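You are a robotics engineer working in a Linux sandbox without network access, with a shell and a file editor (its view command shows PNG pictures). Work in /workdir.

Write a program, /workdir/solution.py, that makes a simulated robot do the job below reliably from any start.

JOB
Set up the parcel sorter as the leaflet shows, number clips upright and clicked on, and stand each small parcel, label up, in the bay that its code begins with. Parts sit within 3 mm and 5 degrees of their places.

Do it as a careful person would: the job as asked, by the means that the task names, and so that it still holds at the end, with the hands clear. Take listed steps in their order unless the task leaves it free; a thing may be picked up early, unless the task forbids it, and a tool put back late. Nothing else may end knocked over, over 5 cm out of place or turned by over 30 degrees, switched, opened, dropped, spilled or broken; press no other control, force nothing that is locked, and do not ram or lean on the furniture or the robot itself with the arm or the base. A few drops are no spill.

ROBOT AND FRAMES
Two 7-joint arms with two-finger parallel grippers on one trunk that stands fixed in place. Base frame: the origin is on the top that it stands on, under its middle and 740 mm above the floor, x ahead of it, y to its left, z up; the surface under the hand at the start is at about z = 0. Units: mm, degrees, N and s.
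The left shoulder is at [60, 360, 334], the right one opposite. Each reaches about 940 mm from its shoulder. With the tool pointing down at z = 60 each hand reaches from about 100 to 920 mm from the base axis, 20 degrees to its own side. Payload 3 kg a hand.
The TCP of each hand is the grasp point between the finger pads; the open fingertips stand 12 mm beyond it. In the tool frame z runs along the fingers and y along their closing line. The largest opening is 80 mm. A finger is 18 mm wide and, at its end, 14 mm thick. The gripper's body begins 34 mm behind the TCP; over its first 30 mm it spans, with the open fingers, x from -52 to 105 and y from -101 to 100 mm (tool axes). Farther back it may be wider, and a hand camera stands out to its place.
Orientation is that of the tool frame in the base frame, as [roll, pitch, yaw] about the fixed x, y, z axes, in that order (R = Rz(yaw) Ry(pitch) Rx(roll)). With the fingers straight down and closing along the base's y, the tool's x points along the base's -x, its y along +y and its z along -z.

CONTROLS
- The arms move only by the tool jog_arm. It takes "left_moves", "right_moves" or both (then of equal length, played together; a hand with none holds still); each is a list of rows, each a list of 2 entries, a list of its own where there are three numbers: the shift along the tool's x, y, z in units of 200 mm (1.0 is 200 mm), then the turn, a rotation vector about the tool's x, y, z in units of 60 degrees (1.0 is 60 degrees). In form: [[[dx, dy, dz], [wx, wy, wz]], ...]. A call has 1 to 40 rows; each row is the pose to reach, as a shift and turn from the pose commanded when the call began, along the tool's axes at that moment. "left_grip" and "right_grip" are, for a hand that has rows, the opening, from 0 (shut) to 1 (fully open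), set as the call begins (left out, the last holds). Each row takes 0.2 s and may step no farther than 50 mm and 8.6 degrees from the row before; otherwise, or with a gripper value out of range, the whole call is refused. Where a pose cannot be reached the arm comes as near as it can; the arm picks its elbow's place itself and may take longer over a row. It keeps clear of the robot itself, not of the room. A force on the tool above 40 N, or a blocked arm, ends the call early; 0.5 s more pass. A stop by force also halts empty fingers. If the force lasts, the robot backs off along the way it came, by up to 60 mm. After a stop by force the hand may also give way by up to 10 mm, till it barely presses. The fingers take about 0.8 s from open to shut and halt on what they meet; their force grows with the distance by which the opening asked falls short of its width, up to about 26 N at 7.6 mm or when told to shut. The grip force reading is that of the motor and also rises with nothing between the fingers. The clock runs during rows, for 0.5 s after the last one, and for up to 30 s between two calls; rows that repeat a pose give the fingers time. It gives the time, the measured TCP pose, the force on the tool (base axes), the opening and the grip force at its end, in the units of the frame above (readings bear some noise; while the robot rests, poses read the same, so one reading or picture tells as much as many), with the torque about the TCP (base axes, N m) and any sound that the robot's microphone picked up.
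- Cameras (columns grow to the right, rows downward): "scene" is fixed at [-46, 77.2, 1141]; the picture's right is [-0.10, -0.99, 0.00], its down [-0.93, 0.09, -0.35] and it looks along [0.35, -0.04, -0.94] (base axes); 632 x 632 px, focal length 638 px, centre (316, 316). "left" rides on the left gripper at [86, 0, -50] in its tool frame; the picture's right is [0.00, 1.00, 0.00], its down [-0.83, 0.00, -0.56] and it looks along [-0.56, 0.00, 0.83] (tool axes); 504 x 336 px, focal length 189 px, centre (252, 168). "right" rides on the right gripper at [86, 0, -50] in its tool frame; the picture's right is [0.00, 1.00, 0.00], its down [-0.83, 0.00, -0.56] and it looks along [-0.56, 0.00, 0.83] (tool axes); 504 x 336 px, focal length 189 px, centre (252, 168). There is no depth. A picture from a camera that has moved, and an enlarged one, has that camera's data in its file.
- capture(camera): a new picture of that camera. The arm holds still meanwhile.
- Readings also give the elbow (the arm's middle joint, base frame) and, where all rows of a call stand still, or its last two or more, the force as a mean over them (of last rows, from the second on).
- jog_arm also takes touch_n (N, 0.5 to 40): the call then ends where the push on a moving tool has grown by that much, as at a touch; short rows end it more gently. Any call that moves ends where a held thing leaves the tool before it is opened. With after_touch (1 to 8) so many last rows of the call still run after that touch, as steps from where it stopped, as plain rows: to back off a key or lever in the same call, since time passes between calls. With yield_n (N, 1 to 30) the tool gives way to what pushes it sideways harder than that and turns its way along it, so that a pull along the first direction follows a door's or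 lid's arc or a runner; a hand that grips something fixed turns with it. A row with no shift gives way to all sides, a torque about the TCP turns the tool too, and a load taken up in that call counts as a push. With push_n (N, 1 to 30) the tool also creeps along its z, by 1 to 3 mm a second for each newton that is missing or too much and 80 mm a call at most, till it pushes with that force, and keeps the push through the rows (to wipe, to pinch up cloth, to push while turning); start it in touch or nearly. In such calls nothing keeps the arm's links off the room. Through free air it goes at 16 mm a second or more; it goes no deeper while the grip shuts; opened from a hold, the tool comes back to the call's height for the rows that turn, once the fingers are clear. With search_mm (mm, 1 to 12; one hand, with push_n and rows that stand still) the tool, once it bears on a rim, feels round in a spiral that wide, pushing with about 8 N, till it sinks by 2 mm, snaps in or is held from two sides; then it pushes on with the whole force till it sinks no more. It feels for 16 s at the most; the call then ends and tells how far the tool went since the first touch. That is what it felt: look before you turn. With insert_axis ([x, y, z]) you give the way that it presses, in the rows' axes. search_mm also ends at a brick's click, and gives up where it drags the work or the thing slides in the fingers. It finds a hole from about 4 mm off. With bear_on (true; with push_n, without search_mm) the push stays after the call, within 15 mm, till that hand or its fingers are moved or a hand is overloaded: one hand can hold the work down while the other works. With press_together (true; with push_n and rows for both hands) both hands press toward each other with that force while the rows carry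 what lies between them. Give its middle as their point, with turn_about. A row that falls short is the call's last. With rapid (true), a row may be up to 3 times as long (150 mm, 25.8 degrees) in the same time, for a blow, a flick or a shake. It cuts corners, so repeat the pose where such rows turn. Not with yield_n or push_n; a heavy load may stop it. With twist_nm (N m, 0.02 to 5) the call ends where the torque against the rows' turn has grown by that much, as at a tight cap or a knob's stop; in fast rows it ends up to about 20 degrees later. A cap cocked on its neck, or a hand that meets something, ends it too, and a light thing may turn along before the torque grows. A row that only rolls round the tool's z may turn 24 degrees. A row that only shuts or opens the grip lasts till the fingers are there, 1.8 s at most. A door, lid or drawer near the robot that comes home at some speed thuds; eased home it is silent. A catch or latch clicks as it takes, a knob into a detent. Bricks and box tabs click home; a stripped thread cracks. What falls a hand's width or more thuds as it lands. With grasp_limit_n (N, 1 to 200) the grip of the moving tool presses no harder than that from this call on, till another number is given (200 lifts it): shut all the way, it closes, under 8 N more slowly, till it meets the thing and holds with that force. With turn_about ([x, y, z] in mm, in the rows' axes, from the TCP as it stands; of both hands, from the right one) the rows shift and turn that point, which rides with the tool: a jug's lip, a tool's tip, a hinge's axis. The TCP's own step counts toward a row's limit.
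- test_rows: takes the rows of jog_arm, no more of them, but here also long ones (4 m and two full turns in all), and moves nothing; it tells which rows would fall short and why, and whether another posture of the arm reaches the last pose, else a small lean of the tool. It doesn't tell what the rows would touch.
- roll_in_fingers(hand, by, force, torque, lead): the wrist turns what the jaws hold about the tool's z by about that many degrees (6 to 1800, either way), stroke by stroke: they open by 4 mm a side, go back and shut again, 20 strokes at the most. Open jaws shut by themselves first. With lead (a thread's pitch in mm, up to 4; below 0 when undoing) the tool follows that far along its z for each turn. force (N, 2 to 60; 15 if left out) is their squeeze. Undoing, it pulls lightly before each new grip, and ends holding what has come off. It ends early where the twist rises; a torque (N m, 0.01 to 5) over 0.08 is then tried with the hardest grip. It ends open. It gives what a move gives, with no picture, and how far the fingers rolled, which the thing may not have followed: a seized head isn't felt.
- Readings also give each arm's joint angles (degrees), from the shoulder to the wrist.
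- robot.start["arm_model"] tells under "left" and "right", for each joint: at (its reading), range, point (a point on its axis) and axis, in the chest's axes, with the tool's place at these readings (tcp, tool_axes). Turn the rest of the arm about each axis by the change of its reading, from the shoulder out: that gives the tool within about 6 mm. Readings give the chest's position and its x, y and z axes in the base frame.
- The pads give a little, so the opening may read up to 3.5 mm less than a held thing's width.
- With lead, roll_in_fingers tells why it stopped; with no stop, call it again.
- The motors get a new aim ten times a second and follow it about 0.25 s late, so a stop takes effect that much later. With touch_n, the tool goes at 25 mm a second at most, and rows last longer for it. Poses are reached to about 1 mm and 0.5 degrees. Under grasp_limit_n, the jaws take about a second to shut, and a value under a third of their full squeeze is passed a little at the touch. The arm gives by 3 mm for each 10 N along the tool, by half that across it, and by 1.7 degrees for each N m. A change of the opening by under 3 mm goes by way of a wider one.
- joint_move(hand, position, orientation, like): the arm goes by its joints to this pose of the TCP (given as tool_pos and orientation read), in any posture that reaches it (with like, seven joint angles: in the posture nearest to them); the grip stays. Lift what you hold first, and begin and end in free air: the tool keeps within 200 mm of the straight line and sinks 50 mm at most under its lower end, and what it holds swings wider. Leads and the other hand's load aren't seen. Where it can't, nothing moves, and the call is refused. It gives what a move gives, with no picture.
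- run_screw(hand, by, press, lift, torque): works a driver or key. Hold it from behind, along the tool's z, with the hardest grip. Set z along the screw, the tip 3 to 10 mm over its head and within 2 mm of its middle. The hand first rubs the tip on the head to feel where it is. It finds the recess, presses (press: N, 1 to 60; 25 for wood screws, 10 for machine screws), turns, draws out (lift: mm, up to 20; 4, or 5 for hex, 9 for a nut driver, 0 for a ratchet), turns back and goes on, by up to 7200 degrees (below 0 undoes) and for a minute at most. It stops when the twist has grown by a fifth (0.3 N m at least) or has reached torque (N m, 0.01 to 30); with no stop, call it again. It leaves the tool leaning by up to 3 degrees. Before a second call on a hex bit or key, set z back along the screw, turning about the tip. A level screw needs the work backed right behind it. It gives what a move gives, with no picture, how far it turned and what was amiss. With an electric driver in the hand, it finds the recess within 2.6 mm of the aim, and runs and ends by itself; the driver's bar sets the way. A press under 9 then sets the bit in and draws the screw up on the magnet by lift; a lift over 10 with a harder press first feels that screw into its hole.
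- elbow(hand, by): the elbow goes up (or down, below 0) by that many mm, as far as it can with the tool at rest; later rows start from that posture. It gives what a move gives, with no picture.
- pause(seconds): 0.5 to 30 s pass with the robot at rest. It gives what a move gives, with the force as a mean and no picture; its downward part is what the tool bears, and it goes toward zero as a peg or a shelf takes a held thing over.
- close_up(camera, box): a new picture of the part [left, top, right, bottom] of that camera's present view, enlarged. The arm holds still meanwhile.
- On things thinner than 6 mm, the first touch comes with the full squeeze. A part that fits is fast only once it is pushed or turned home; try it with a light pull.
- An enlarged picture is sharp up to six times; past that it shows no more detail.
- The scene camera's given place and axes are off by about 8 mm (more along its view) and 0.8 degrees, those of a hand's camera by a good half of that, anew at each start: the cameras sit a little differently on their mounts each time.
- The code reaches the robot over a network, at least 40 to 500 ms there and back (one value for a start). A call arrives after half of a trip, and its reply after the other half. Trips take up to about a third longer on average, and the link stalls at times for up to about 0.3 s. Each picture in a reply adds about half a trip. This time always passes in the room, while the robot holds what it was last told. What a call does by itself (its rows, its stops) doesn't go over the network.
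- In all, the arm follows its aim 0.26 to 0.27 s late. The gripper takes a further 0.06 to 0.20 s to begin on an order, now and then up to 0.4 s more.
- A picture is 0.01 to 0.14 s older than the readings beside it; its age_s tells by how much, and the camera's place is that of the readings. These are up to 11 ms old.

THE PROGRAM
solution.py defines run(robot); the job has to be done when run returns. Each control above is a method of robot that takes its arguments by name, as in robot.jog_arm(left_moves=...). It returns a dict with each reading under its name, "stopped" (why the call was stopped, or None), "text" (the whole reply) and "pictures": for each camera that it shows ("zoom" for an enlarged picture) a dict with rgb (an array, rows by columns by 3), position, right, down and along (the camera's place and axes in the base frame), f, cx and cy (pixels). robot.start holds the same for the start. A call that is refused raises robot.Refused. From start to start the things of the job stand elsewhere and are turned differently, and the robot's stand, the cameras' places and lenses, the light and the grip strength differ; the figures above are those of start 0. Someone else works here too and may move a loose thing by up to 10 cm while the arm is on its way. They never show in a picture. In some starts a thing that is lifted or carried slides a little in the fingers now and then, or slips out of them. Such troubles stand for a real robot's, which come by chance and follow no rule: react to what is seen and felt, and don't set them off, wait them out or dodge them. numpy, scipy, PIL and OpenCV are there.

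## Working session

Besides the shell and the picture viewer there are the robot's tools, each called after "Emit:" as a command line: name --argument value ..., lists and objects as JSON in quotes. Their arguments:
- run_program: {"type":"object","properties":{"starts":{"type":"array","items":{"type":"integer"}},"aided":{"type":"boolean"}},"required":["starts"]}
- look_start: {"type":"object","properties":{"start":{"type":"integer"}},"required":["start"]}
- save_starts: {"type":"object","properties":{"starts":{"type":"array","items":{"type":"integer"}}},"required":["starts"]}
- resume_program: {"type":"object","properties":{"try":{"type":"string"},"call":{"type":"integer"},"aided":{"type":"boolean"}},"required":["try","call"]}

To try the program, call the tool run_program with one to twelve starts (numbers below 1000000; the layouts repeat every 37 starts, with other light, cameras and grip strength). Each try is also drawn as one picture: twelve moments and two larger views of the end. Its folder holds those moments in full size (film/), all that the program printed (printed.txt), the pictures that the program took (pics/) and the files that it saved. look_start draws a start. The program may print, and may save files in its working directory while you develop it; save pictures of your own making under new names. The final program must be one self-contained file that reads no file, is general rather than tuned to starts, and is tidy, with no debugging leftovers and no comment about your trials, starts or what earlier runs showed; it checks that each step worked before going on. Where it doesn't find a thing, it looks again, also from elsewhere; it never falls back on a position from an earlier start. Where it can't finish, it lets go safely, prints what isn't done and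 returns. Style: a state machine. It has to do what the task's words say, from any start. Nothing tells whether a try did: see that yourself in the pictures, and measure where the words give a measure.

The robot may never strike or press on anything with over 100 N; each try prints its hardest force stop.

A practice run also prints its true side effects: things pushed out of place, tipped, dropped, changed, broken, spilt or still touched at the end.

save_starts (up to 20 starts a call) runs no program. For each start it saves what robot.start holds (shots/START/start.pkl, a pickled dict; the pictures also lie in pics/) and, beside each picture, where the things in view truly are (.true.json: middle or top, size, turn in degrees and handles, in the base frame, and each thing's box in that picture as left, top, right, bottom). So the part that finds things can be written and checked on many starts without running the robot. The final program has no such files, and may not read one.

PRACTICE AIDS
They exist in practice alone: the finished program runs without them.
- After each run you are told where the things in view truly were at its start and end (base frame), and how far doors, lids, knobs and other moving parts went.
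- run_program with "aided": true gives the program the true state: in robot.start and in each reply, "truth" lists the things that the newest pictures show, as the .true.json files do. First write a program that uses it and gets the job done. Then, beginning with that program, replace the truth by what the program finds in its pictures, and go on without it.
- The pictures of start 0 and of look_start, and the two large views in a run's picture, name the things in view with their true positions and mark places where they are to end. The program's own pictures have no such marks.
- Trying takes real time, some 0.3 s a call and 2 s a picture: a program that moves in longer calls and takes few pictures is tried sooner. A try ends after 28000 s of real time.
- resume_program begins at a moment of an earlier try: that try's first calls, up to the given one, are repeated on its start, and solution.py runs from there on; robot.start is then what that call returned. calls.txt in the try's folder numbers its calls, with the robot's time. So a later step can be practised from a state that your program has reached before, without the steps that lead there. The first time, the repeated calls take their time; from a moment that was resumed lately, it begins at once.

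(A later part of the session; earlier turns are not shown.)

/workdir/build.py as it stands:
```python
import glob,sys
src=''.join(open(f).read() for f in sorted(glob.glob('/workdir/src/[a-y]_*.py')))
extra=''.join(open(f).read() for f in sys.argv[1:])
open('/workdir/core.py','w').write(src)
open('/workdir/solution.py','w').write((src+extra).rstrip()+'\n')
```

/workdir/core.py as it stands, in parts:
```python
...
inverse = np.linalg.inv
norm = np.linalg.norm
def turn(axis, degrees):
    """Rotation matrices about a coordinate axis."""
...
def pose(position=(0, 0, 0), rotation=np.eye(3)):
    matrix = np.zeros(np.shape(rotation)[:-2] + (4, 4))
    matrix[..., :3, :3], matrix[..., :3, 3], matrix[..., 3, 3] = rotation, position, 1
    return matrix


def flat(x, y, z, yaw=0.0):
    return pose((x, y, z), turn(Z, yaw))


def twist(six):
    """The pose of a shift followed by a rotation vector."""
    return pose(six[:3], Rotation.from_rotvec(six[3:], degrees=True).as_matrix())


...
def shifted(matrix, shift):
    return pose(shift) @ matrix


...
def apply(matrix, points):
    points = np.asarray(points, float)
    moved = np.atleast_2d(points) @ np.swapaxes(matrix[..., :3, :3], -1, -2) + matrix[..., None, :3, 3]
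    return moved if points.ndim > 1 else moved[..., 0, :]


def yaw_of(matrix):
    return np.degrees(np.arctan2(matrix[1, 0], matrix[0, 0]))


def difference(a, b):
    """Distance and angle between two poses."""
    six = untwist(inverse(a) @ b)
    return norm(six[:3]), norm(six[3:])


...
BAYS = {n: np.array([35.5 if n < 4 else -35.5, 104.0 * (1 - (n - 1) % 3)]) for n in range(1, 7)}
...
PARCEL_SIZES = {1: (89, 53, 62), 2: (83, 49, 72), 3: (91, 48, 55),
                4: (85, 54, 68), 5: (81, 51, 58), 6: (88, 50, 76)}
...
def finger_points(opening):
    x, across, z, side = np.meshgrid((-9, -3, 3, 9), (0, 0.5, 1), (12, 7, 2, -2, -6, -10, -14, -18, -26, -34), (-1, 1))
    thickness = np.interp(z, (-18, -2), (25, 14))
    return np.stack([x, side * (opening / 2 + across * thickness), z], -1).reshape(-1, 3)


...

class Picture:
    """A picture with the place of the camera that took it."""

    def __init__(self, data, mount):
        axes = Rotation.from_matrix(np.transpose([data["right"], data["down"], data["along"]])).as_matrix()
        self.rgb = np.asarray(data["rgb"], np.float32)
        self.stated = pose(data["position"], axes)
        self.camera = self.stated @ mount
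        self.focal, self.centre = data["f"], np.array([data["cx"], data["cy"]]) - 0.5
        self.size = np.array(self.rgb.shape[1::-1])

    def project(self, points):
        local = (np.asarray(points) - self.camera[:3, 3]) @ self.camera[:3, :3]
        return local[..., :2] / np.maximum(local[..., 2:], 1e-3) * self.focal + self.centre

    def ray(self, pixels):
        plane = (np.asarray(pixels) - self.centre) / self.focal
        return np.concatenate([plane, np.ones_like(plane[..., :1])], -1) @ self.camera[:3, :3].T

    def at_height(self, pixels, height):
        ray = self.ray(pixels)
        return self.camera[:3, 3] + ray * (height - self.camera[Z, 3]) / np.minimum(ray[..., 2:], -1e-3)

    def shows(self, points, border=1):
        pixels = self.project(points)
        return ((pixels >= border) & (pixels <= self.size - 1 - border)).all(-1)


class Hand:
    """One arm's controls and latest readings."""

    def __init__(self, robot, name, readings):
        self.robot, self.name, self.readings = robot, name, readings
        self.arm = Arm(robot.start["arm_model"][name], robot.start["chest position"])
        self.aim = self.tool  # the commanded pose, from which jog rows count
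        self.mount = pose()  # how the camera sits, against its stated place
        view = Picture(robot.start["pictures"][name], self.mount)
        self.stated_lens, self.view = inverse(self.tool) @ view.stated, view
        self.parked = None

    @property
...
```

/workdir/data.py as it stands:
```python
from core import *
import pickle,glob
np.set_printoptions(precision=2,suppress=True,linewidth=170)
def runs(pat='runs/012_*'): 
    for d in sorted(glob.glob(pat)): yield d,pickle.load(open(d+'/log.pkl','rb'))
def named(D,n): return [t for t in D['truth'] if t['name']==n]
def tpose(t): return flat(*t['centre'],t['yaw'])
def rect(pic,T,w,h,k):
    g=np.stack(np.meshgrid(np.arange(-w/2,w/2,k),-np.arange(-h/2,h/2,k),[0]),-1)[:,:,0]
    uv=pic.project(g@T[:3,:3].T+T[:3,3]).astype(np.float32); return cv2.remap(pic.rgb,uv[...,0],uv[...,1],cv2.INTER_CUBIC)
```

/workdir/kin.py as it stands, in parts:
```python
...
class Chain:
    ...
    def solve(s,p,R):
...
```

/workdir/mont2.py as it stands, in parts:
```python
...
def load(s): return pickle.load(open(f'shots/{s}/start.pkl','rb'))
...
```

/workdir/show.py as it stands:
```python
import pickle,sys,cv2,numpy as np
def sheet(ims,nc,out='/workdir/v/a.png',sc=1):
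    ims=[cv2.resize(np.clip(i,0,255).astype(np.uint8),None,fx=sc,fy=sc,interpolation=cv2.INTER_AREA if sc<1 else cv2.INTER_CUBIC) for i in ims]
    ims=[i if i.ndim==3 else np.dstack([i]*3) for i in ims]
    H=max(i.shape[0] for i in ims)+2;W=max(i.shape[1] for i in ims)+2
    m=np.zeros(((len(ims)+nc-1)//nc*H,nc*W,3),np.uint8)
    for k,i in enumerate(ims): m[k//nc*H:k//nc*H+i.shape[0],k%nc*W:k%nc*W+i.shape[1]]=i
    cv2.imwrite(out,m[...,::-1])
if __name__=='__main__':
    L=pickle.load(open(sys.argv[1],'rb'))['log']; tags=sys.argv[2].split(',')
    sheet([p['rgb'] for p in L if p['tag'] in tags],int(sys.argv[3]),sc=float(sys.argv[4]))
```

```bash
cd /workdir && python show.py runs/012_start114/log.pkl find,cal,zone,rack,long 3 1.0 && python -c "
from data import *
for d,D in runs():
    print(d,[ (p['tag'],p['hand'][0]) for p in D['log']].__len__(), D['tray'][:2,3])
d,D=next(runs('runs/012_start114'))
for t in D['truth']: print(t)
print(D['log'][0].keys())
"; ls runs; ls shots | head -50
```

```text
runs/012_start111 24 [310.6  55. ]
runs/012_start112 24 [310.6 105. ]
runs/012_start113 24 [310.6 -45. ]
runs/012_start114 24 [310.6 155. ]
runs/012_start115 24 [310.6  55. ]
runs/012_start116 23 [ 310.6 -345. ]
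runs/012_start117 24 [310.6  55. ]
runs/012_start118 24 [310.6  55. ]
runs/012_start119 24 [310.6 105. ]
runs/012_start120 24 [310.6 155. ]
runs/012_start121 24 [310.6  55. ]
runs/012_start122 24 [310.6  55. ]
{'name': 'short divider', 'centre': [296.0, 502.0, 22.0], 'size': [148.0, 5.0, 36.0], 'yaw': 0.0, 'tilt': 0, 'foot_top_z': [4.0, 40.0]}
{'name': 'short divider', 'centre': [296.0, 464.0, 22.0], 'size': [148.0, 5.0, 36.0], 'yaw': 0.0, 'tilt': 0, 'foot_top_z': [4.0, 40.0]}
{'name': 'short divider', 'centre': [296.0, 426.0, 22.0], 'size': [148.0, 5.0, 36.0], 'yaw': 0.0, 'tilt': 0, 'foot_top_z': [4.0, 40.0]}
{'name': 'short divider', 'centre': [296.0, 388.0, 22.0], 'size': [148.0, 5.0, 36.0], 'yaw': 0.0, 'tilt': 0, 'foot_top_z': [4.0, 40.0]}
{'name': 'long divider', 'centre': [466.0, 155.0, 22.0], 'size': [344.0, 5.0, 36.0], 'yaw': -90.0, 'tilt': 0, 'foot_top_z': [4.0, 40.0]}
{'name': 'small parcel', 'centre': [352.0, -227.0, 31.0], 'size': [89.0, 53.0, 62.0], 'yaw': 132.0, 'tilt': 0, 'foot_top_z': [0.0, 62.0]}
{'name': 'small parcel', 'centre': [174.0, -220.0, 36.0], 'size': [83.0, 49.0, 72.0], 'yaw': 38.0, 'tilt': 0, 'foot_top_z': [0.0, 72.0]}
{'name': 'small parcel', 'centre': [175.0, 107.0, 28.0], 'size': [91.0, 48.0, 55.0], 'yaw': -162.0, 'tilt': 0, 'foot_top_z': [0.0, 55.0]}
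{'name': 'small parcel', 'centre': [349.0, -84.0, 34.0], 'size': [85.0, 54.0, 68.0], 'yaw': -167.0, 'tilt': 0, 'foot_top_z': [0.0, 68.0]}
{'name': 'small parcel', 'centre': [548.0, -275.0, 29.0], 'size': [81.0, 51.0, 58.0], 'yaw': 123.0, 'tilt': 0, 'foot_top_z': [0.0, 58.0]}
{'name': 'small parcel', 'centre': [122.0, -26.0, 38.0], 'size': [88.0, 50.0, 76.0], 'yaw': 139.0, 'tilt': 0, 'foot_top_z': [0.0, 76.0]}
{'name': 'number clip', 'centre': [402.0, 363.0, 10.0], 'size': [28.0, 17.0, 20.0], 'yaw': -65.0, 'tilt': 0, 'foot_top_z': [0.0, 20.0]}
{'name': 'number clip', 'centre': [664.0, 396.0, 10.0], 'size': [28.0, 17.0, 20.0], 'yaw': -145.0, 'tilt': 0, 'foot_top_z': [0.0, 20.0]}
{'name': 'number clip', 'centre': [560.0, 481.0, 10.0], 'size': [28.0, 17.0, 20.0], 'yaw': -60.0, 'tilt': 0, 'foot_top_z': [0.0, 20.0]}
{'name': 'number clip', 'centre': [163.0, 200.0, 10.0], 'size': [28.0, 17.0, 20.0], 'yaw': -104.0, 'tilt': 0, 'foot_top_z': [0.0, 20.0]}
{'name': 'number clip', 'centre': [435.0, 434.0, 10.0], 'size': [28.0, 17.0, 20.0], 'yaw': 154.0, 'tilt': 0, 'foot_top_z': [0.0, 20.0]}
dict_keys(['position', 'right', 'down', 'along', 'f', 'cx', 'cy', 'age_s', 'rgb', 'hand', 'tag', 'tool', 'truth', 'width'])
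003_start14
004_start14
005_start4
006_start4
007_start4
008_start4
008_start41
009_start53
010_start42
011_start74
011_start95
012_start111
012_start112
012_start113
012_start114
012_start115
012_start116
012_start117
012_start118
012_start119
012_start120
012_start121
012_start122
0
1
10
11
12
13
14
15
16
17
18
19
2
20
21
22
23
24
25
26
27
28
29
3
30
31
32
33
34
35
36
4
5
6
7
8
9
```

View /workdir/v/a.png

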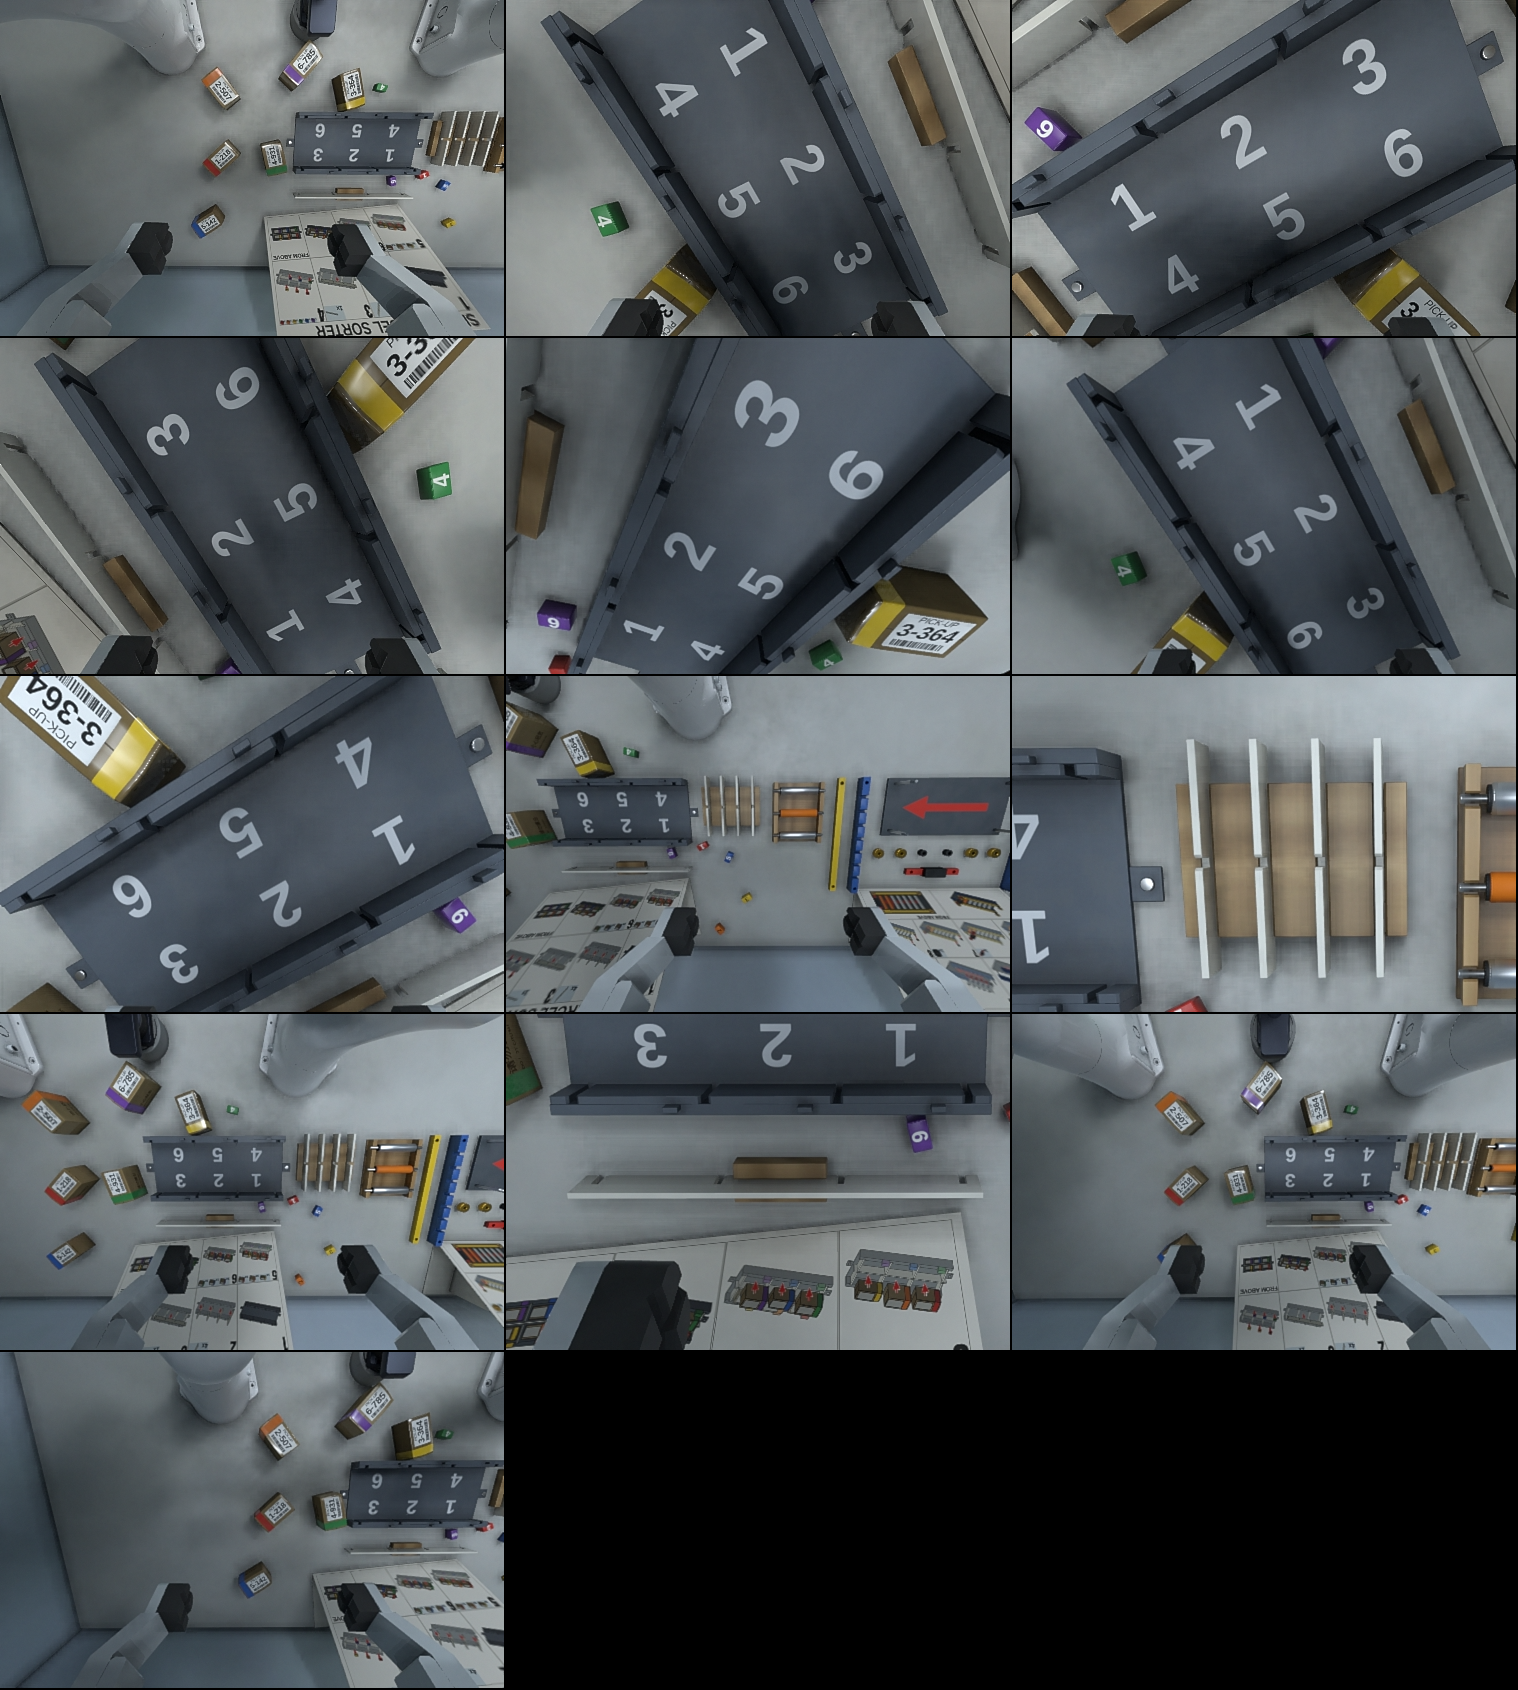

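```bash
cd /workdir && python -c "
from data import *
from show import sheet
ims=[]
for d,D in list(runs())[2:5]:
    ims+=[p['rgb'] for p in D['log'] if p['tag']=='zoom']
sheet(ims,6,sc=.55)
"
```

```text
(no output)
```

View /workdir/v/a.png

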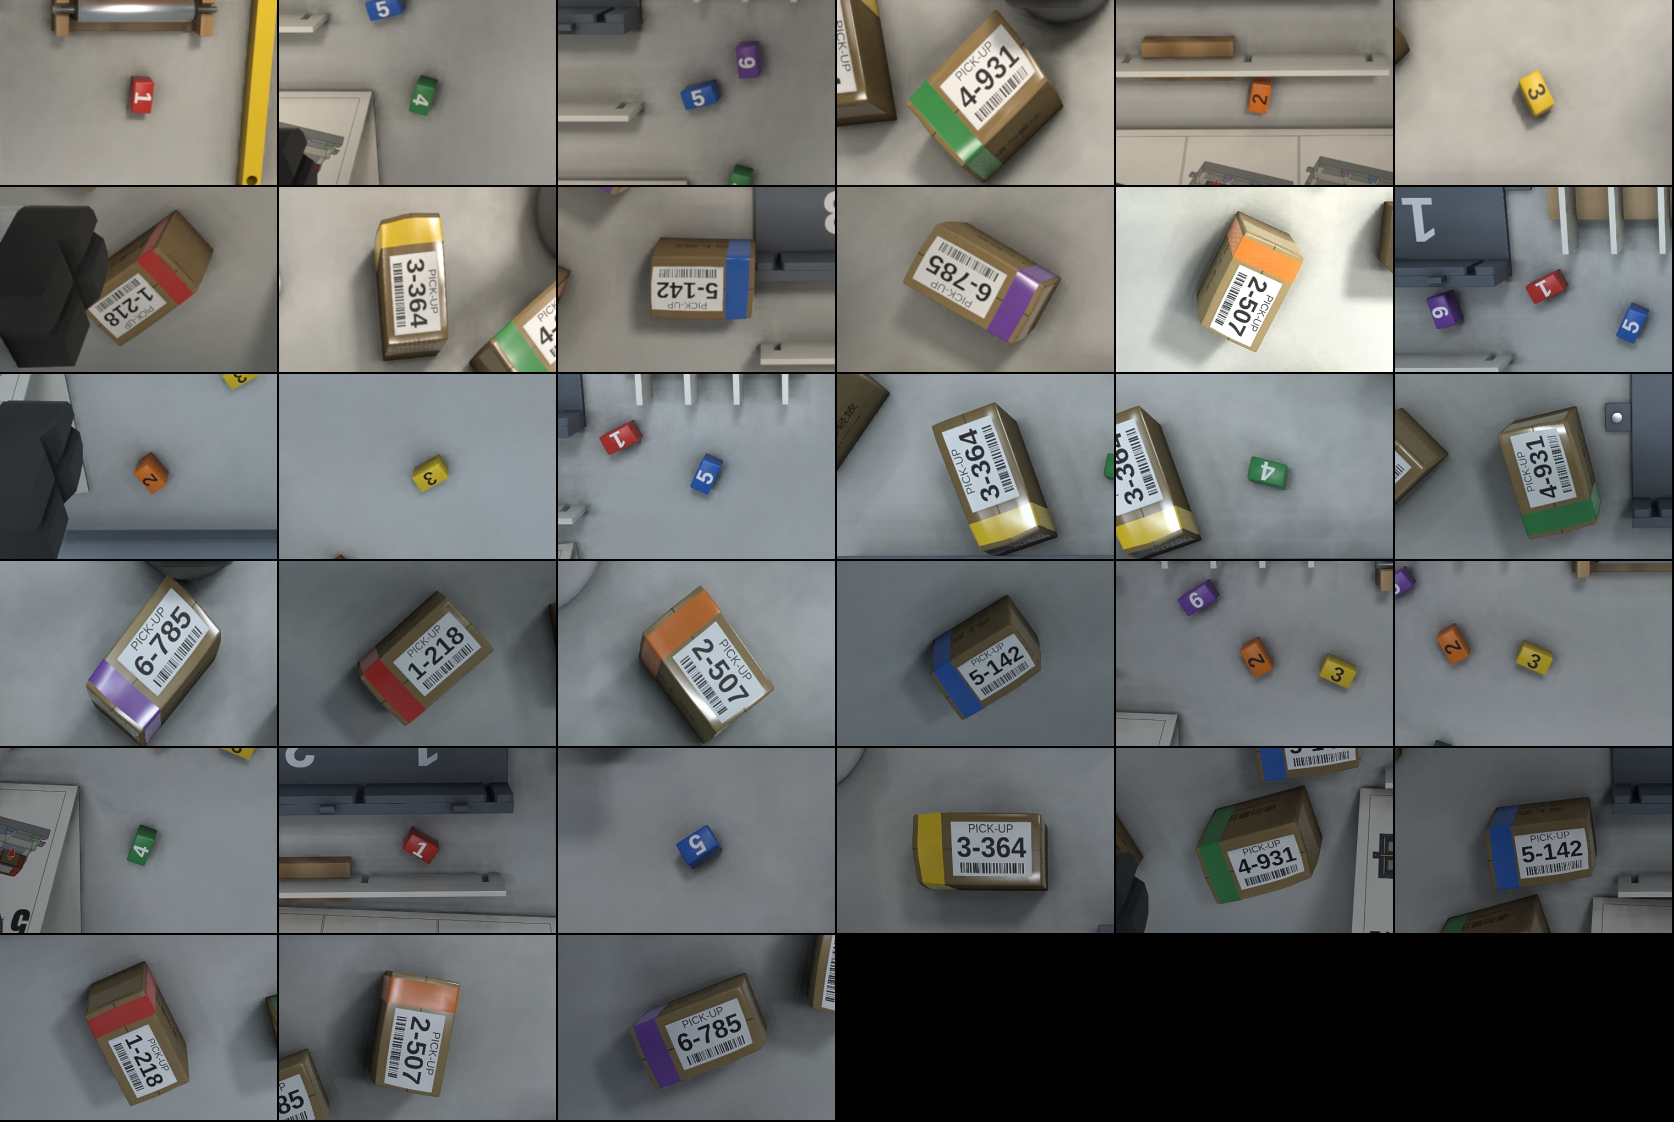

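```bash
cd /workdir && cat > src/f_edges.py <<'EOF'
# ---------------------------------------------------------------------------- matching outlines to pictures

# Turns red, green and blue into brightness and two (magnified) measures of colour.
OPPONENT = np.array([[1, 1, 1], [4.2, -4.2, 0], [2.4, 2.4, -4.8]], np.float32).T


def contrast(inside, outside):
    """How two colours differ, whatever the exposure."""
    inside, outside = np.asarray(inside, np.float32), np.asarray(outside, np.float32)
    return (inside - outside) @ OPPONENT / ((inside + outside).sum(-1, keepdims=True) + 20)


def likeness(seen, expected):
    """1 where a contrast is as expected, 0 where there is none and -1 where it is reversed."""
    size = norm(expected, axis=-1)
    return (seen * expected).sum(-1) / (size * np.maximum(norm(seen, axis=-1), size / 2))


class Edges:
    """Samples of a thing's outlines, in named groups. Seen from outside, the inside is on an edge's left."""

    def __init__(self):
        self.rows, self.groups = np.zeros((0, 5, 3)), np.zeros(0, "U16")

    def line(self, group, a, b, normal, change, step, beyond=(0, 0, 0)):
        length = norm(b - a)
        count = max(1, round(length / step))
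        rows = [(a + (b - a) * (k + 0.5) / count, (b - a) / length, normal, beyond, change) for k in range(count)]
        self.rows, self.groups = np.concatenate([self.rows, rows]), np.r_[self.groups, [group] * count]

    def outline(self, group, frame, polygon, change, step):
        """A closed outline in the frame's xy plane."""
        points = apply(frame, np.c_[polygon, np.zeros(len(polygon))])
        for a, b in zip(points, np.roll(points, -1, 0)):
            self.line(group, a, b, frame[:3, Z], change, step)

    def digit(self, group, frame, number, height, change):
        for polygon in DIGITS[number]:
            self.outline(group, frame, np.reshape(polygon, (-1, 2)) * height / 200, change, height / 5)

    def silhouette(self, group, size, change, step):
        """The edges of a box; each counts only where its other face is turned away."""
        for normal, beyond in itertools.product(np.r_[np.eye(3), -np.eye(3)], repeat=2):
            along = np.cross(normal, beyond)
            if along.any():
                a, b = ((normal + beyond + 0.85 * end * along) * size / 2 for end in (-1, 1))
                self.line(group, a, b, normal, change, step, beyond)

    def only(self, *groups, every=1):
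        part, keep = Edges(), np.isin(self.groups, groups)
        part.rows, part.groups = self.rows[keep][::every], self.groups[keep][::every]
        return part

    def facing(self, picture, at):
        """For the samples that face the camera: their indices, pixels and inward directions in the picture."""
        points, along, normal, beyond, _ = self.rows.transpose(1, 0, 2)
        sight = apply(inverse(at), picture.camera[:3, 3]) - points
        sight /= norm(sight, axis=1, keepdims=True)
        least = np.where(beyond.any(1), 0, 0.2)
        index = np.flatnonzero(((sight * normal).sum(1) > least) & ((sight * beyond).sum(1) <= 0))
        pixels = picture.project(apply(at, points[index]))
        tangent = picture.project(apply(at, points[index] + 0.1 * along[index])) - pixels
        return index, pixels, tangent[:, ::-1] * (1, -1) / (norm(tangent, axis=1, keepdims=True) + 1e-9)

    def profiles(self, picture, at, reach, gap):
        """The contrast across each visible sample, at whole pixels up to reach on either side of it."""
        index, pixels, inward = self.facing(picture, at)
        clear = picture.clear(pixels)
        index, pixels, inward = index[clear], pixels[clear], inward[clear]
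        steps = np.arange(-reach - gap, reach + gap + 1)
        colours = picture.colours(pixels[:, None] + inward[:, None] * steps[:, None])
        return index, pixels, inward, contrast(colours[:, 2 * gap:], colours[:, :-2 * gap])

    def agreement(self, picture, at):
        """For each group that is mostly in view, how well the picture bears it out."""
        play = int(np.clip(round(0.6 * picture.scale(at)), 1, 4))
        index, _, _, seen = self.profiles(picture, at, play, play)
        scores = likeness(seen, self.rows[index, 4:]).max(1)
        groups, facing = self.groups[index], self.groups[self.facing(picture, at)[0]]
        return {group: scores[groups == group].mean() for group in np.unique(groups)
                if (groups == group).sum() > 0.3 * (facing == group).sum()}

    def scan(self, picture, poses, shifts, gap, keep=3):
        """The poses that match best when each is tried at each shift; gap is the slack in mm."""
        found = []
        for at in poses:
            index, _, inward = self.facing(picture, at)
            if not len(index):
                continue
            pixels = picture.project(apply(at, self.rows[index, 0]) + shifts[:, None])
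            across = inward * gap * picture.scale(at)
            seen = contrast(picture.colours(pixels + across), picture.colours(pixels - across))
            scores = (likeness(seen, self.rows[index, 4].astype(np.float32)) * picture.clear(pixels)).mean(1)
            found.append((scores.max(), shifted(at, shifts[scores.argmax()])))
        chosen = []
        for _, at in sorted(found, key=lambda entry: -entry[0]):
            if len(chosen) < keep and all(max(difference(at, other)) > 20 for other in chosen):
                chosen.append(at)
        return chosen

    def align(self, pictures, place, spread, reach):
        """The numbers for which place(numbers, picture) lays the outlines on the pictures' edges.

        They are expected within spread of zero; edges are sought up to reach (mm) away.
        """
        spread = np.asarray(spread, float)
        numbers = np.zeros(len(spread))
        for share in (1, 0.7, 0.45, 0.3, 0.15, 0.1):
            slopes, misses, weights, plays = [], [], [], []
            for picture in pictures:
                at = place(numbers, picture)
                span = max(2, int(np.ceil(reach * share * picture.scale(at))))
                index, pixels, inward, seen = self.profiles(picture, at, span + 1, 1 + (span > 5))
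                expected = self.rows[index, 4:]
                response = (seen * expected).sum(-1) / (expected ** 2).sum(-1)
                steps = np.arange(-span, span + 1)
                best = 1 + (response[:, 1:-1] * (1 - 0.5 * (steps / span) ** 2)).argmax(1)
                before, peak, after = (response[np.arange(len(best)), best + k] for k in (-1, 0, 1))
                vertex = (after - before) / np.maximum(2 * (2 * peak - before - after), 1e-6)
                misses.append(best - span - 1 + np.clip(vertex, -1, 1))
                weights.append(np.clip(peak * 4, 0, 1) ** 2)
                plays.append(np.full(len(index), max(0.6, span / 4)))
                slopes.append(np.transpose([
                    ((picture.project(apply(place(numbers + step, picture), self.rows[index, 0])) - pixels) * inward).sum(1)
                    for step in np.eye(len(spread)) * 0.01]) / 0.01)
            slopes, misses, weights, plays = map(np.concatenate, (slopes, misses, weights, plays))
            step = np.zeros(len(spread))
            for slack in (4, 2, 1, 1):
                trust = weights / ((slack * plays) ** 2 + (misses - slopes @ step) ** 2)
                step = np.linalg.solve(slopes.T * trust @ slopes + np.diag(spread ** -2.0),
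                                       slopes.T * trust @ misses - numbers / spread ** 2)
            numbers += step
        return numbers

    def settle(self, picture, at, reach, spread=(20, 20, 0.01, 0.01, 0.01, 20)):
        """A pose refined by a shift and a turn along the base's axes; by default it stays level."""
        def place(six, _=None):
            return shifted(twist(six) @ pose(rotation=at[:3, :3]), at[:3, 3])

        return place(self.align([picture], place, spread, reach))


def lattice(x, y, step):
    """Level shifts of up to x and y either way."""
    lines = (np.arange(-(half // step), half // step + 1) * step for half in (x, y))
    return np.stack(np.meshgrid(*lines, [0]), -1).reshape(-1, 3)


EOF
python - <<'EOF'
import re
s=open('/workdir/src/d_hand.py').read()
old=s[s.index('class Picture:'):s.index('class Hand:')]
new='''class Picture:
    """A picture with the place of the camera that took it."""

    def __init__(self, data, mount, balance=(1, 1, 1), fingers=()):
        axes = Rotation.from_matrix(np.transpose([data["right"], data["down"], data["along"]])).as_matrix()
        self.rgb = cv2.GaussianBlur(np.asarray(data["rgb"], np.float32), (0, 0), 0.6) * np.float32(balance)
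        self.stated = pose(data["position"], axes)
        self.camera = self.stated @ mount
        self.focal, self.centre = data["f"], np.array([data["cx"], data["cy"]]) - 0.5
        self.size = np.array(self.rgb.shape[1::-1])
        self.free = np.ones(self.rgb.shape[:2], np.uint8)
        for finger in fingers:
            cv2.fillConvexPoly(self.free, cv2.convexHull(self.project(finger).astype(np.int32)), 0)
        self.free = cv2.erode(self.free, np.ones((7, 7)), borderValue=0)

    def project(self, points):
        local = (np.asarray(points) - self.camera[:3, 3]) @ self.camera[:3, :3]
        return local[..., :2] / np.maximum(local[..., 2:], 1e-3) * self.focal + self.centre

    def ray(self, pixels):
        plane = (np.asarray(pixels) - self.centre) / self.focal
        return np.concatenate([plane, np.ones_like(plane[..., :1])], -1) @ self.camera[:3, :3].T

    def at_height(self, pixels, height):
        ray = self.ray(pixels)
        return self.camera[:3, 3] + ray * (height - self.camera[Z, 3]) / np.minimum(ray[..., 2:], -1e-3)

    def scale(self, at):
        """Pixels to the mm at a pose."""
        return self.focal / max((at[:3, 3] - self.camera[:3, 3]) @ self.camera[:3, Z], 50)

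    def colours(self, pixels):
        if not pixels.size:
            return np.zeros(pixels.shape[:-1] + (3,))
        return cv2.remap(self.rgb, np.float32(pixels), None, cv2.INTER_LINEAR, borderMode=cv2.BORDER_REPLICATE)

    def clear(self, pixels):
        """Whether pixels lie in the picture and beside the hand's own fingers."""
        columns, rows = np.moveaxis(np.clip(pixels + 0.5, 0, self.size - 1).astype(int), -1, 0)
        return self.free[rows, columns] > 0

    def shows(self, points):
        return self.clear(self.project(points))

    def white_balance(self):
        """Gains that turn the bench, which fills most of a wide picture, grey."""
        colours = self.rgb[self.free > 0] + 1
        colours = colours[(colours.mean(1) > np.median(colours)) & (colours.max(1) < 250)]
        return 1 / np.median(colours / colours.mean(1, keepdims=True), 0)


'''
s=s.replace(old,new)
open('/workdir/src/d_hand.py','w').write(s)
EOF
cat > src/g_looks.py <<'EOF'
# ---------------------------------------------------------------------------- what the things look like

# Outlines of the bold digits on tray, clips and labels: x, y, x, y ... for a height of 200.
DIGITS = {
    1: [(-11, 100, -61, 67, -61, 36, -13, 66, -13, -70, -62, -70, -62, -100, 73, -100, 73, -70, 27, -70, 27, 100)],
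    2: [(-37, 95, -64, 68, -69, 46, -29, 44, -22, 62, -3, 71, 15, 66, 24, 45, 17, 25, -35, -22, -60, -52, -70, -72,
         -70, -99, 69, -99, 69, -67, -23, -67, -4, -42, 32, -14, 54, 10, 66, 42, 60, 74, 44, 92, 21, 101, -14, 102)],
    3: [(-9, 104, -40, 95, -63, 75, -69, 49, -32, 45, -23, 66, -5, 72, 17, 66, 23, 45, 14, 25, -24, 19, -24, -13,
         12, -16, 27, -35, 24, -57, -1, -68, -23, -61, -34, -41, -74, -45, -66, -73, -50, -90, -26, -99, 14, -101,
         48, -89, 68, -60, 71, -37, 62, -15, 29, 4, 57, 22, 65, 48, 59, 76, 44, 92, 21, 102)],
    4: [(53, 100, 8, 100, -76, -29, -76, -59, 14, -59, 14, -100, 53, -100, 53, -59, 79, -59, 79, -30, 53, -30),
        (14, 62, 14, -30, -42, -30)],
    5: [(-58, 100, -65, -10, -29, -12, -13, 0, 5, 1, 23, -10, 31, -33, 17, -63, -7, -68, -33, -46, -71, -50, -53, -84,
         -28, -97, 9, -100, 49, -85, 67, -61, 73, -32, 67, -3, 48, 23, 13, 35, -24, 27, -22, 70, 58, 70, 58, 100)],
    6: [(-12, 102, -51, 76, -65, 46, -70, 13, -70, -25, -63, -59, -47, -82, -22, -98, 12, -102, 36, -95, 57, -78,
         69, -50, 70, -23, 58, 9, 29, 28, -2, 29, -30, 12, -26, 43, -19, 59, -3, 70, 18, 65, 27, 50, 63, 59, 53, 83,
         16, 103), (-8, -2, 18, -6, 29, -31, 22, -61, 3, -70, -21, -57, -28, -26)]}
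EOF
python build.py; cat > data.py <<'EOF'
from core import *
import pickle,glob
np.set_printoptions(precision=2,suppress=True,linewidth=170)
def runs(pat='runs/012_*'): 
    for d in sorted(glob.glob(pat)): yield d,pickle.load(open(d+'/log.pkl','rb'))
def named(D,n): return [t for t in D['truth'] if t['name']==n]
def tpose(t): return flat(*t['centre'],t['yaw'])
def rect(pic,T,w,h,k):
    g=np.stack(np.meshgrid(np.arange(-w/2,w/2,k),-np.arange(-h/2,h/2,k),[0]),-1)[:,:,0]
    uv=pic.project(g@T[:3,:3].T+T[:3,3]).astype(np.float32); return cv2.remap(pic.rgb,uv[...,0],uv[...,1],cv2.INTER_CUBIC)
def mk(p,mount=np.eye(4),bal=(1,1,1)):
    f=apply(p['tool'],finger_points(p['width'])); return Picture(p,mount,bal,(f[::2],f[1::2]))
def draw(pic,E,at,col=(255,0,255),im=None):
    im=np.clip(pic.rgb*(.6+.4*pic.free[...,None]),0,255).astype(np.uint8).copy() if im is None else im
    for u,v in E.facing(pic,at)[1]:
        if 0<=u<im.shape[1]-1 and 0<=v<im.shape[0]-1: im[int(u+.5),int(v+.5)]=col
    return im
EOF
cat > t.py <<'EOF'
from data import *
import time
from show import sheet
E=Edges()
for n,(x,y) in BAYS.items(): E.digit(str(n),flat(x,y*105/104,5.75,-90),n,36.7,contrast((160,165,170),(70,75,85)))
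print(len(E.rows))
out={}
for d,D in runs():
    t0=time.time()
    L=D['log']; p=mk(L[0])
    at=E.only(*'123456',every=2).scan(p,[flat(300,-145,0,a) for a in(-4,0,4)],lattice(110,500,4),3.2,1)[0]
    at=E.settle(p,at,8); t1=time.time()
    print(d[-3:],'find',(at-D['tray'])[:2,3],round(yaw_of(at),2),np.array(list(E.agreement(p,at).values())),round(t1-t0,1))
    out[d]={}
    for h in('right','left'):
        P=[mk(q) for q in L if q['tag']=='cal' and q['hand']==h]
        place=lambda v,pic: pic.camera@inverse(pic.stated@twist(v[3:]))@at@flat(v[0],v[1],0,v[2])
        v=E.align(P,place,(20,20,2,4,4,5,.5,.5,.5),14)
        T=at@flat(v[0],v[1],0,v[2])
        out[d][h]=twist(v[3:])
        print('   ',h,(T-D['tray'])[:2,3],round(yaw_of(T),2),v[3:],np.array([np.mean(list(E.agreement(q,place(v,q)).values())) for q in P]),round(time.time()-t1,1))
pickle.dump(out,open('mounts.pkl','wb'))
EOF
python t.py
```

```text
163
111 find [ 0.77 10.13] -0.25 [1.   0.98 0.99 0.92 0.99 0.97] 1.9
    right [0.19 0.21] -0.13 [-1.44 -3.35 -5.08 -0.41 -0.81 -0.17] [1. 1. 1.] 0.2
    left [0.56 0.54] -0.27 [-0.01  1.08 -6.9  -0.09  0.05  0.26] [0.99 1.   0.99] 0.4
112 find [-0.48  8.85] -0.2 [0.93 0.94 0.95 0.82 0.94 0.89] 1.5
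    right [0.11 0.44] -0.12 [-1.6  -0.   -9.07 -0.27 -0.85 -0.15] [1.   0.99 1.  ] 0.1
    left [0.6  0.66] 0.07 [-4.22  1.02 -5.93 -0.31 -0.25  0.12] [0.99 0.99 1.  ] 0.3
113 find [ 2.19 -2.99] -0.33 [1.   0.98 0.98 0.93 1.   0.95] 2.0
    right [ 0.06 -0.58] -0.23 [ 1.3  -0.76  1.96  0.15  0.05 -0.14] [1. 1. 1.] 0.1
    left [0.11 0.02] 0.19 [ 0.74  3.   -1.    0.33 -0.15 -0.03] [1.   0.99 0.99] 0.3
114 find [-5.25  2.86] -0.58 [1.   0.98 0.97 0.92 1.   0.96] 1.6
    right [ 0.37 -0.18] -0.52 [ 0.45  3.75  5.24 -0.42 -0.07 -0.01] [1.   1.   0.99] 0.1
    left [0.37 0.52] -0.03 [-7.06 -1.76 -1.67  0.15 -0.09  0.18] [0.99 0.99 0.99] 0.3
115 find [7.39 0.04] -0.84 [0.99 0.98 0.98 0.92 0.99 0.96] 1.7
    right [0.09 0.11] -0.87 [ 1.23 -0.76  0.65  0.35 -0.14 -0.03] [0.99 0.99 0.99] 0.1
    left [ 0.4  -0.01] 0.02 [-0.48 -1.43  0.09  0.02  0.05  0.34] [0.99 0.99 0.99] 0.3
116 find [ 3.4  -2.08] 0.13 [0.95 0.95 0.94 0.82 0.93 0.89] 1.7
    right [0.43 0.45] -0.13 [0.28 0.91 2.2  0.47 0.13 0.27] [0.78 0.99 1.  ] 0.1
    left [-0.11 -0.16] 0.08 [-2.08 -0.76  5.03  0.45  0.19  0.12] [1. 1.] 0.2
117 find [-6.35  3.87] 0.03 [0.96 0.97 0.96 0.89 0.99 0.95] 1.9
    right [0.44 0.94] -0.01 [ 2.49  3.79  6.94 -0.21 -0.17 -0.  ] [1. 1. 1.] 0.1
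    left [0.28 0.48] -0.17 [-0.22  0.86 -0.85 -0.34  0.1   0.38] [1. 1. 1.] 0.3
118 find [3.91 7.88] -0.05 [0.94 0.94 0.94 0.82 0.95 0.9 ] 1.8
    right [0.52 0.6 ] -0.04 [-3.89 -4.85  2.54 -0.15 -0.09 -0.06] [1.   0.99 1.  ] 0.2
    left [0.24 0.03] -1.01 [-2.62  3.73 -2.83 -0.04  0.09 -0.02] [1. 1. 1.] 0.3
119 find [ 1.63 -2.34] 0.2 [0.9  0.87 0.86 0.76 0.91 0.82] 1.5
    right [-0.09  0.41] 0.21 [ 2.41  0.62 -7.96  0.23 -0.08 -0.03] [0.99 0.99 0.98] 0.2
    left [0.55 0.63] -0.05 [2.5  0.3  9.91 0.02 0.3  0.23] [0.98 0.98 0.98] 0.4
120 find [ 1.7  -5.39] 0.19 [0.9  0.9  0.89 0.76 0.92 0.87] 1.8
    right [-0.33  0.3 ] 0.04 [-1.76 -2.85  1.64  0.05  0.56  0.14] [0.98 0.98 0.98] 0.2
    left [0.13 0.22] -0.28 [ 3.94  0.98 -3.38 -0.14 -0.26 -0.18] [0.99 0.99 0.99] 0.4
121 find [-4.4  -3.08] -0.09 [0.86 0.83 0.8  0.74 0.84 0.75] 2.1
    right [ 0.37 -0.02] -0.26 [ 0.    4.59 -9.8  -0.21  0.05  0.08] [0.97 0.96 0.97] 0.1
    left [0.09 0.52] -0.25 [-3.04 -5.78 -6.89 -0.18  0.17  0.25] [0.98 0.98 0.98] 0.2
122 find [ 0.09 -5.02] -0.1 [0.97 0.96 0.99 0.83 0.98 0.96] 1.8
    right [ 0.16 -0.16] -0.2 [ 0.58  3.08 -6.63  0.28  0.1   0.02] [0.99 0.99 0.99] 0.2
    left [-0.52  0.09] -0.04 [ 3.02 -0.01 -5.4  -0.41 -0.1   0.02] [0.99 0.99 0.99] 0.3
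```

```bash
cd /workdir && cat > t.py <<'EOF'
from data import *
import time
from show import sheet
E=Edges()
for n,(x,y) in BAYS.items(): E.digit(str(n),flat(x,y*105/104,5.75,-90),n,36.7,contrast((160,165,170),(70,75,85)))
out={}
for d,D in runs():
    L=D['log']; at=D['tray']
    P=[]
    for q in L:
        if q['tag'] in('cal','zone','find','long'):
            p=mk(q); p.h=q['hand']=='left'; P.append(p)
    place=lambda v,pic: pic.camera@inverse(pic.stated@twist(v[3+6*pic.h:9+6*pic.h]))@at@flat(v[0],v[1],0,v[2])
    v=E.align(P,place,(20,20,2)+(4,4,5,.5,.5,.5)*2,14)
    print(d[-3:],v)
    out[d]=dict(right=twist(v[3:9]),left=twist(v[9:]))
    for h in('left','right'):
        out[d][h+'b']=np.median([mk(q).white_balance() for q in L if q['tag'] in('zone','find','cal') and q['hand']==h and q['tag']!='cal'] or [mk(q).white_balance() for q in L if q['hand']==h],0)
pickle.dump(out,open('mounts.pkl','wb'))
ims={n:[] for n in range(1,7)}
for d,D in runs():
    for q in D['log']:
        if q['tag']!='zoom': continue
        p=mk(q,out[d][q['hand']],out[d][q['hand']+'b'])
        for t in named(D,'small parcel'):
            if norm(p.project(t['centre'])-(252,168))<40:
                n=[k for k,s in PARCEL_SIZES.items() if s[0]==t['size'][0]][0]
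                im=rect(p,flat(*t['centre'][:2],t['size'][2],t['yaw']),100,64,.2); ims[n].append(im/np.percentile(im,90)*220)
pickle.dump(ims,open('ims.pkl','wb'))
sheet([np.median(ims[n],0) for n in ims],3)
EOF
python t.py
```

```text
111 [ 0.38  0.39 -0.06 -0.74 -3.22 -5.12 -0.4  -0.93 -0.26  0.3   1.72 -6.74  0.05  0.02  0.03]
112 [ 0.38  0.54 -0.08 -1.09  0.38 -9.09 -0.21 -0.93 -0.22 -3.29  0.97 -5.96 -0.33 -0.47  0.2 ]
113 [ 0.07 -0.35  0.    0.54 -1.06  1.92  0.08  0.25 -0.33  0.74  3.45 -0.91  0.42 -0.16  0.15]
114 [ 0.37  0.17 -0.12  0.51  4.2   5.33 -0.33 -0.05 -0.4  -6.75 -1.66 -1.78  0.17 -0.18  0.25]
115 [ 0.26  0.04 -0.06  0.81 -0.49  0.63  0.39  0.07 -0.82  0.04 -0.72  0.21  0.18 -0.07  0.39]
116 [ 0.22  0.18 -0.07  0.54  0.16  2.06  0.33  0.07  0.2  -2.26 -1.79  4.92  0.27  0.17  0.24]
117 [ 0.36  0.64 -0.04  3.46  3.68  6.95 -0.23 -0.41 -0.03 -0.4   1.66 -0.75 -0.16  0.16  0.24]
118 [ 0.36  0.28 -0.07 -3.34 -4.87  2.56 -0.15 -0.26 -0.05 -2.87  4.78 -2.66  0.19  0.3  -0.94]
119 [ 0.36  0.55  0.05  3.65 -0.49 -8.19  0.01 -0.38  0.03  3.06 -0.18  9.9  -0.09  0.19  0.1 ]
120 [-0.01  0.22 -0.04 -2.56 -3.49  1.48 -0.06  0.72  0.21  3.71  0.21 -3.37 -0.3  -0.18 -0.39]
121 [ 0.2   0.35 -0.06  0.65  4.88 -9.63 -0.12 -0.03 -0.11 -3.09 -5.56 -6.89 -0.13  0.21  0.04]
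122 [-0.13 -0.05 -0.09 -0.15  2.67 -6.61  0.22  0.26 -0.05  2.79 -0.54 -5.64 -0.52 -0.04  0.03]
```

View /workdir/v/a.png

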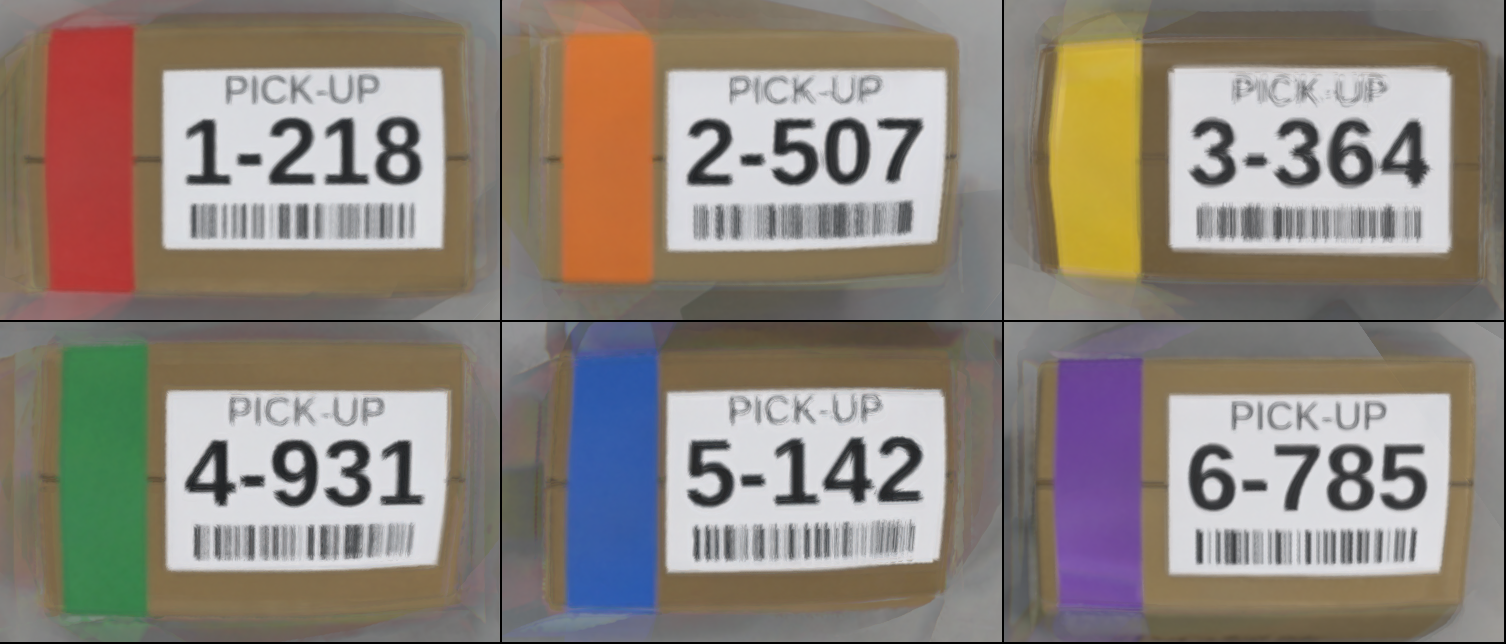

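```bash
cd /workdir && python - <<'EOF'
from data import *
from show import sheet
out=pickle.load(open('mounts.pkl','rb'))
ims={n:[] for n in range(1,6)}
for d,D in runs():
    for q in D['log']:
        if q['tag']!='zoom': continue
        p=mk(q,out[d][q['hand']],out[d][q['hand']+'b'])
        for n,t in enumerate(named(D,'number clip')):
            if norm(p.project(t['centre'])-(252,168))<30:
                im=rect(p,flat(*t['centre'][:2],20,t['yaw']),44,32,.15); ims[n+1].append(im/np.median(im)*135)
row=[np.median(ims[n],0) for n in ims]
for r in row: print(r[80:130,62:80].mean((0,1)), r[90:120,125:170].reshape(-1,3)[np.argsort(r[90:120,125:170].sum(2).ravel())[[20,-20]]])
lf={'114':(617,115,-84),'116':(607,-368,-95),'119':(607,57,-86)}
for d,D in runs():
    if d[-3:] in lf:
        x,y,a=lf[d[-3:]]; F=flat(x,y,0,a+90)@flat(-96.5,0,0)
        for q in D['log']:
            if q['tag'] in('zone',):
                p=mk(q,out[d][q['hand']],out[d][q['hand']+'b'])
                if p.shows(F[:3,3]):
                    T=F@pose(rotation=turn(Y,-63))@flat(110,0,0,-90)
                    row.append(rect(p,T,500,364,1.7))
sheet(row,5)
EOF
```

```text
[183.89  61.1   56.15] [[175.35  65.16  60.16]
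 [237.93 234.33 233.2 ]]
[211.09 115.28  46.35] [[ 59.88  43.39  37.92]
 [215.5  118.85  58.29]]
[198.81 169.5   53.  ] [[ 53.01  48.12  31.07]
 [200.78 173.15  62.66]]
[ 64.06 132.02  79.92] [[ 86.47 137.97  98.82]
 [236.46 235.78 234.99]]
[ 57.4   99.68 178.58] [[ 59.28  91.68 168.38]
 [232.71 235.47 240.82]]
```

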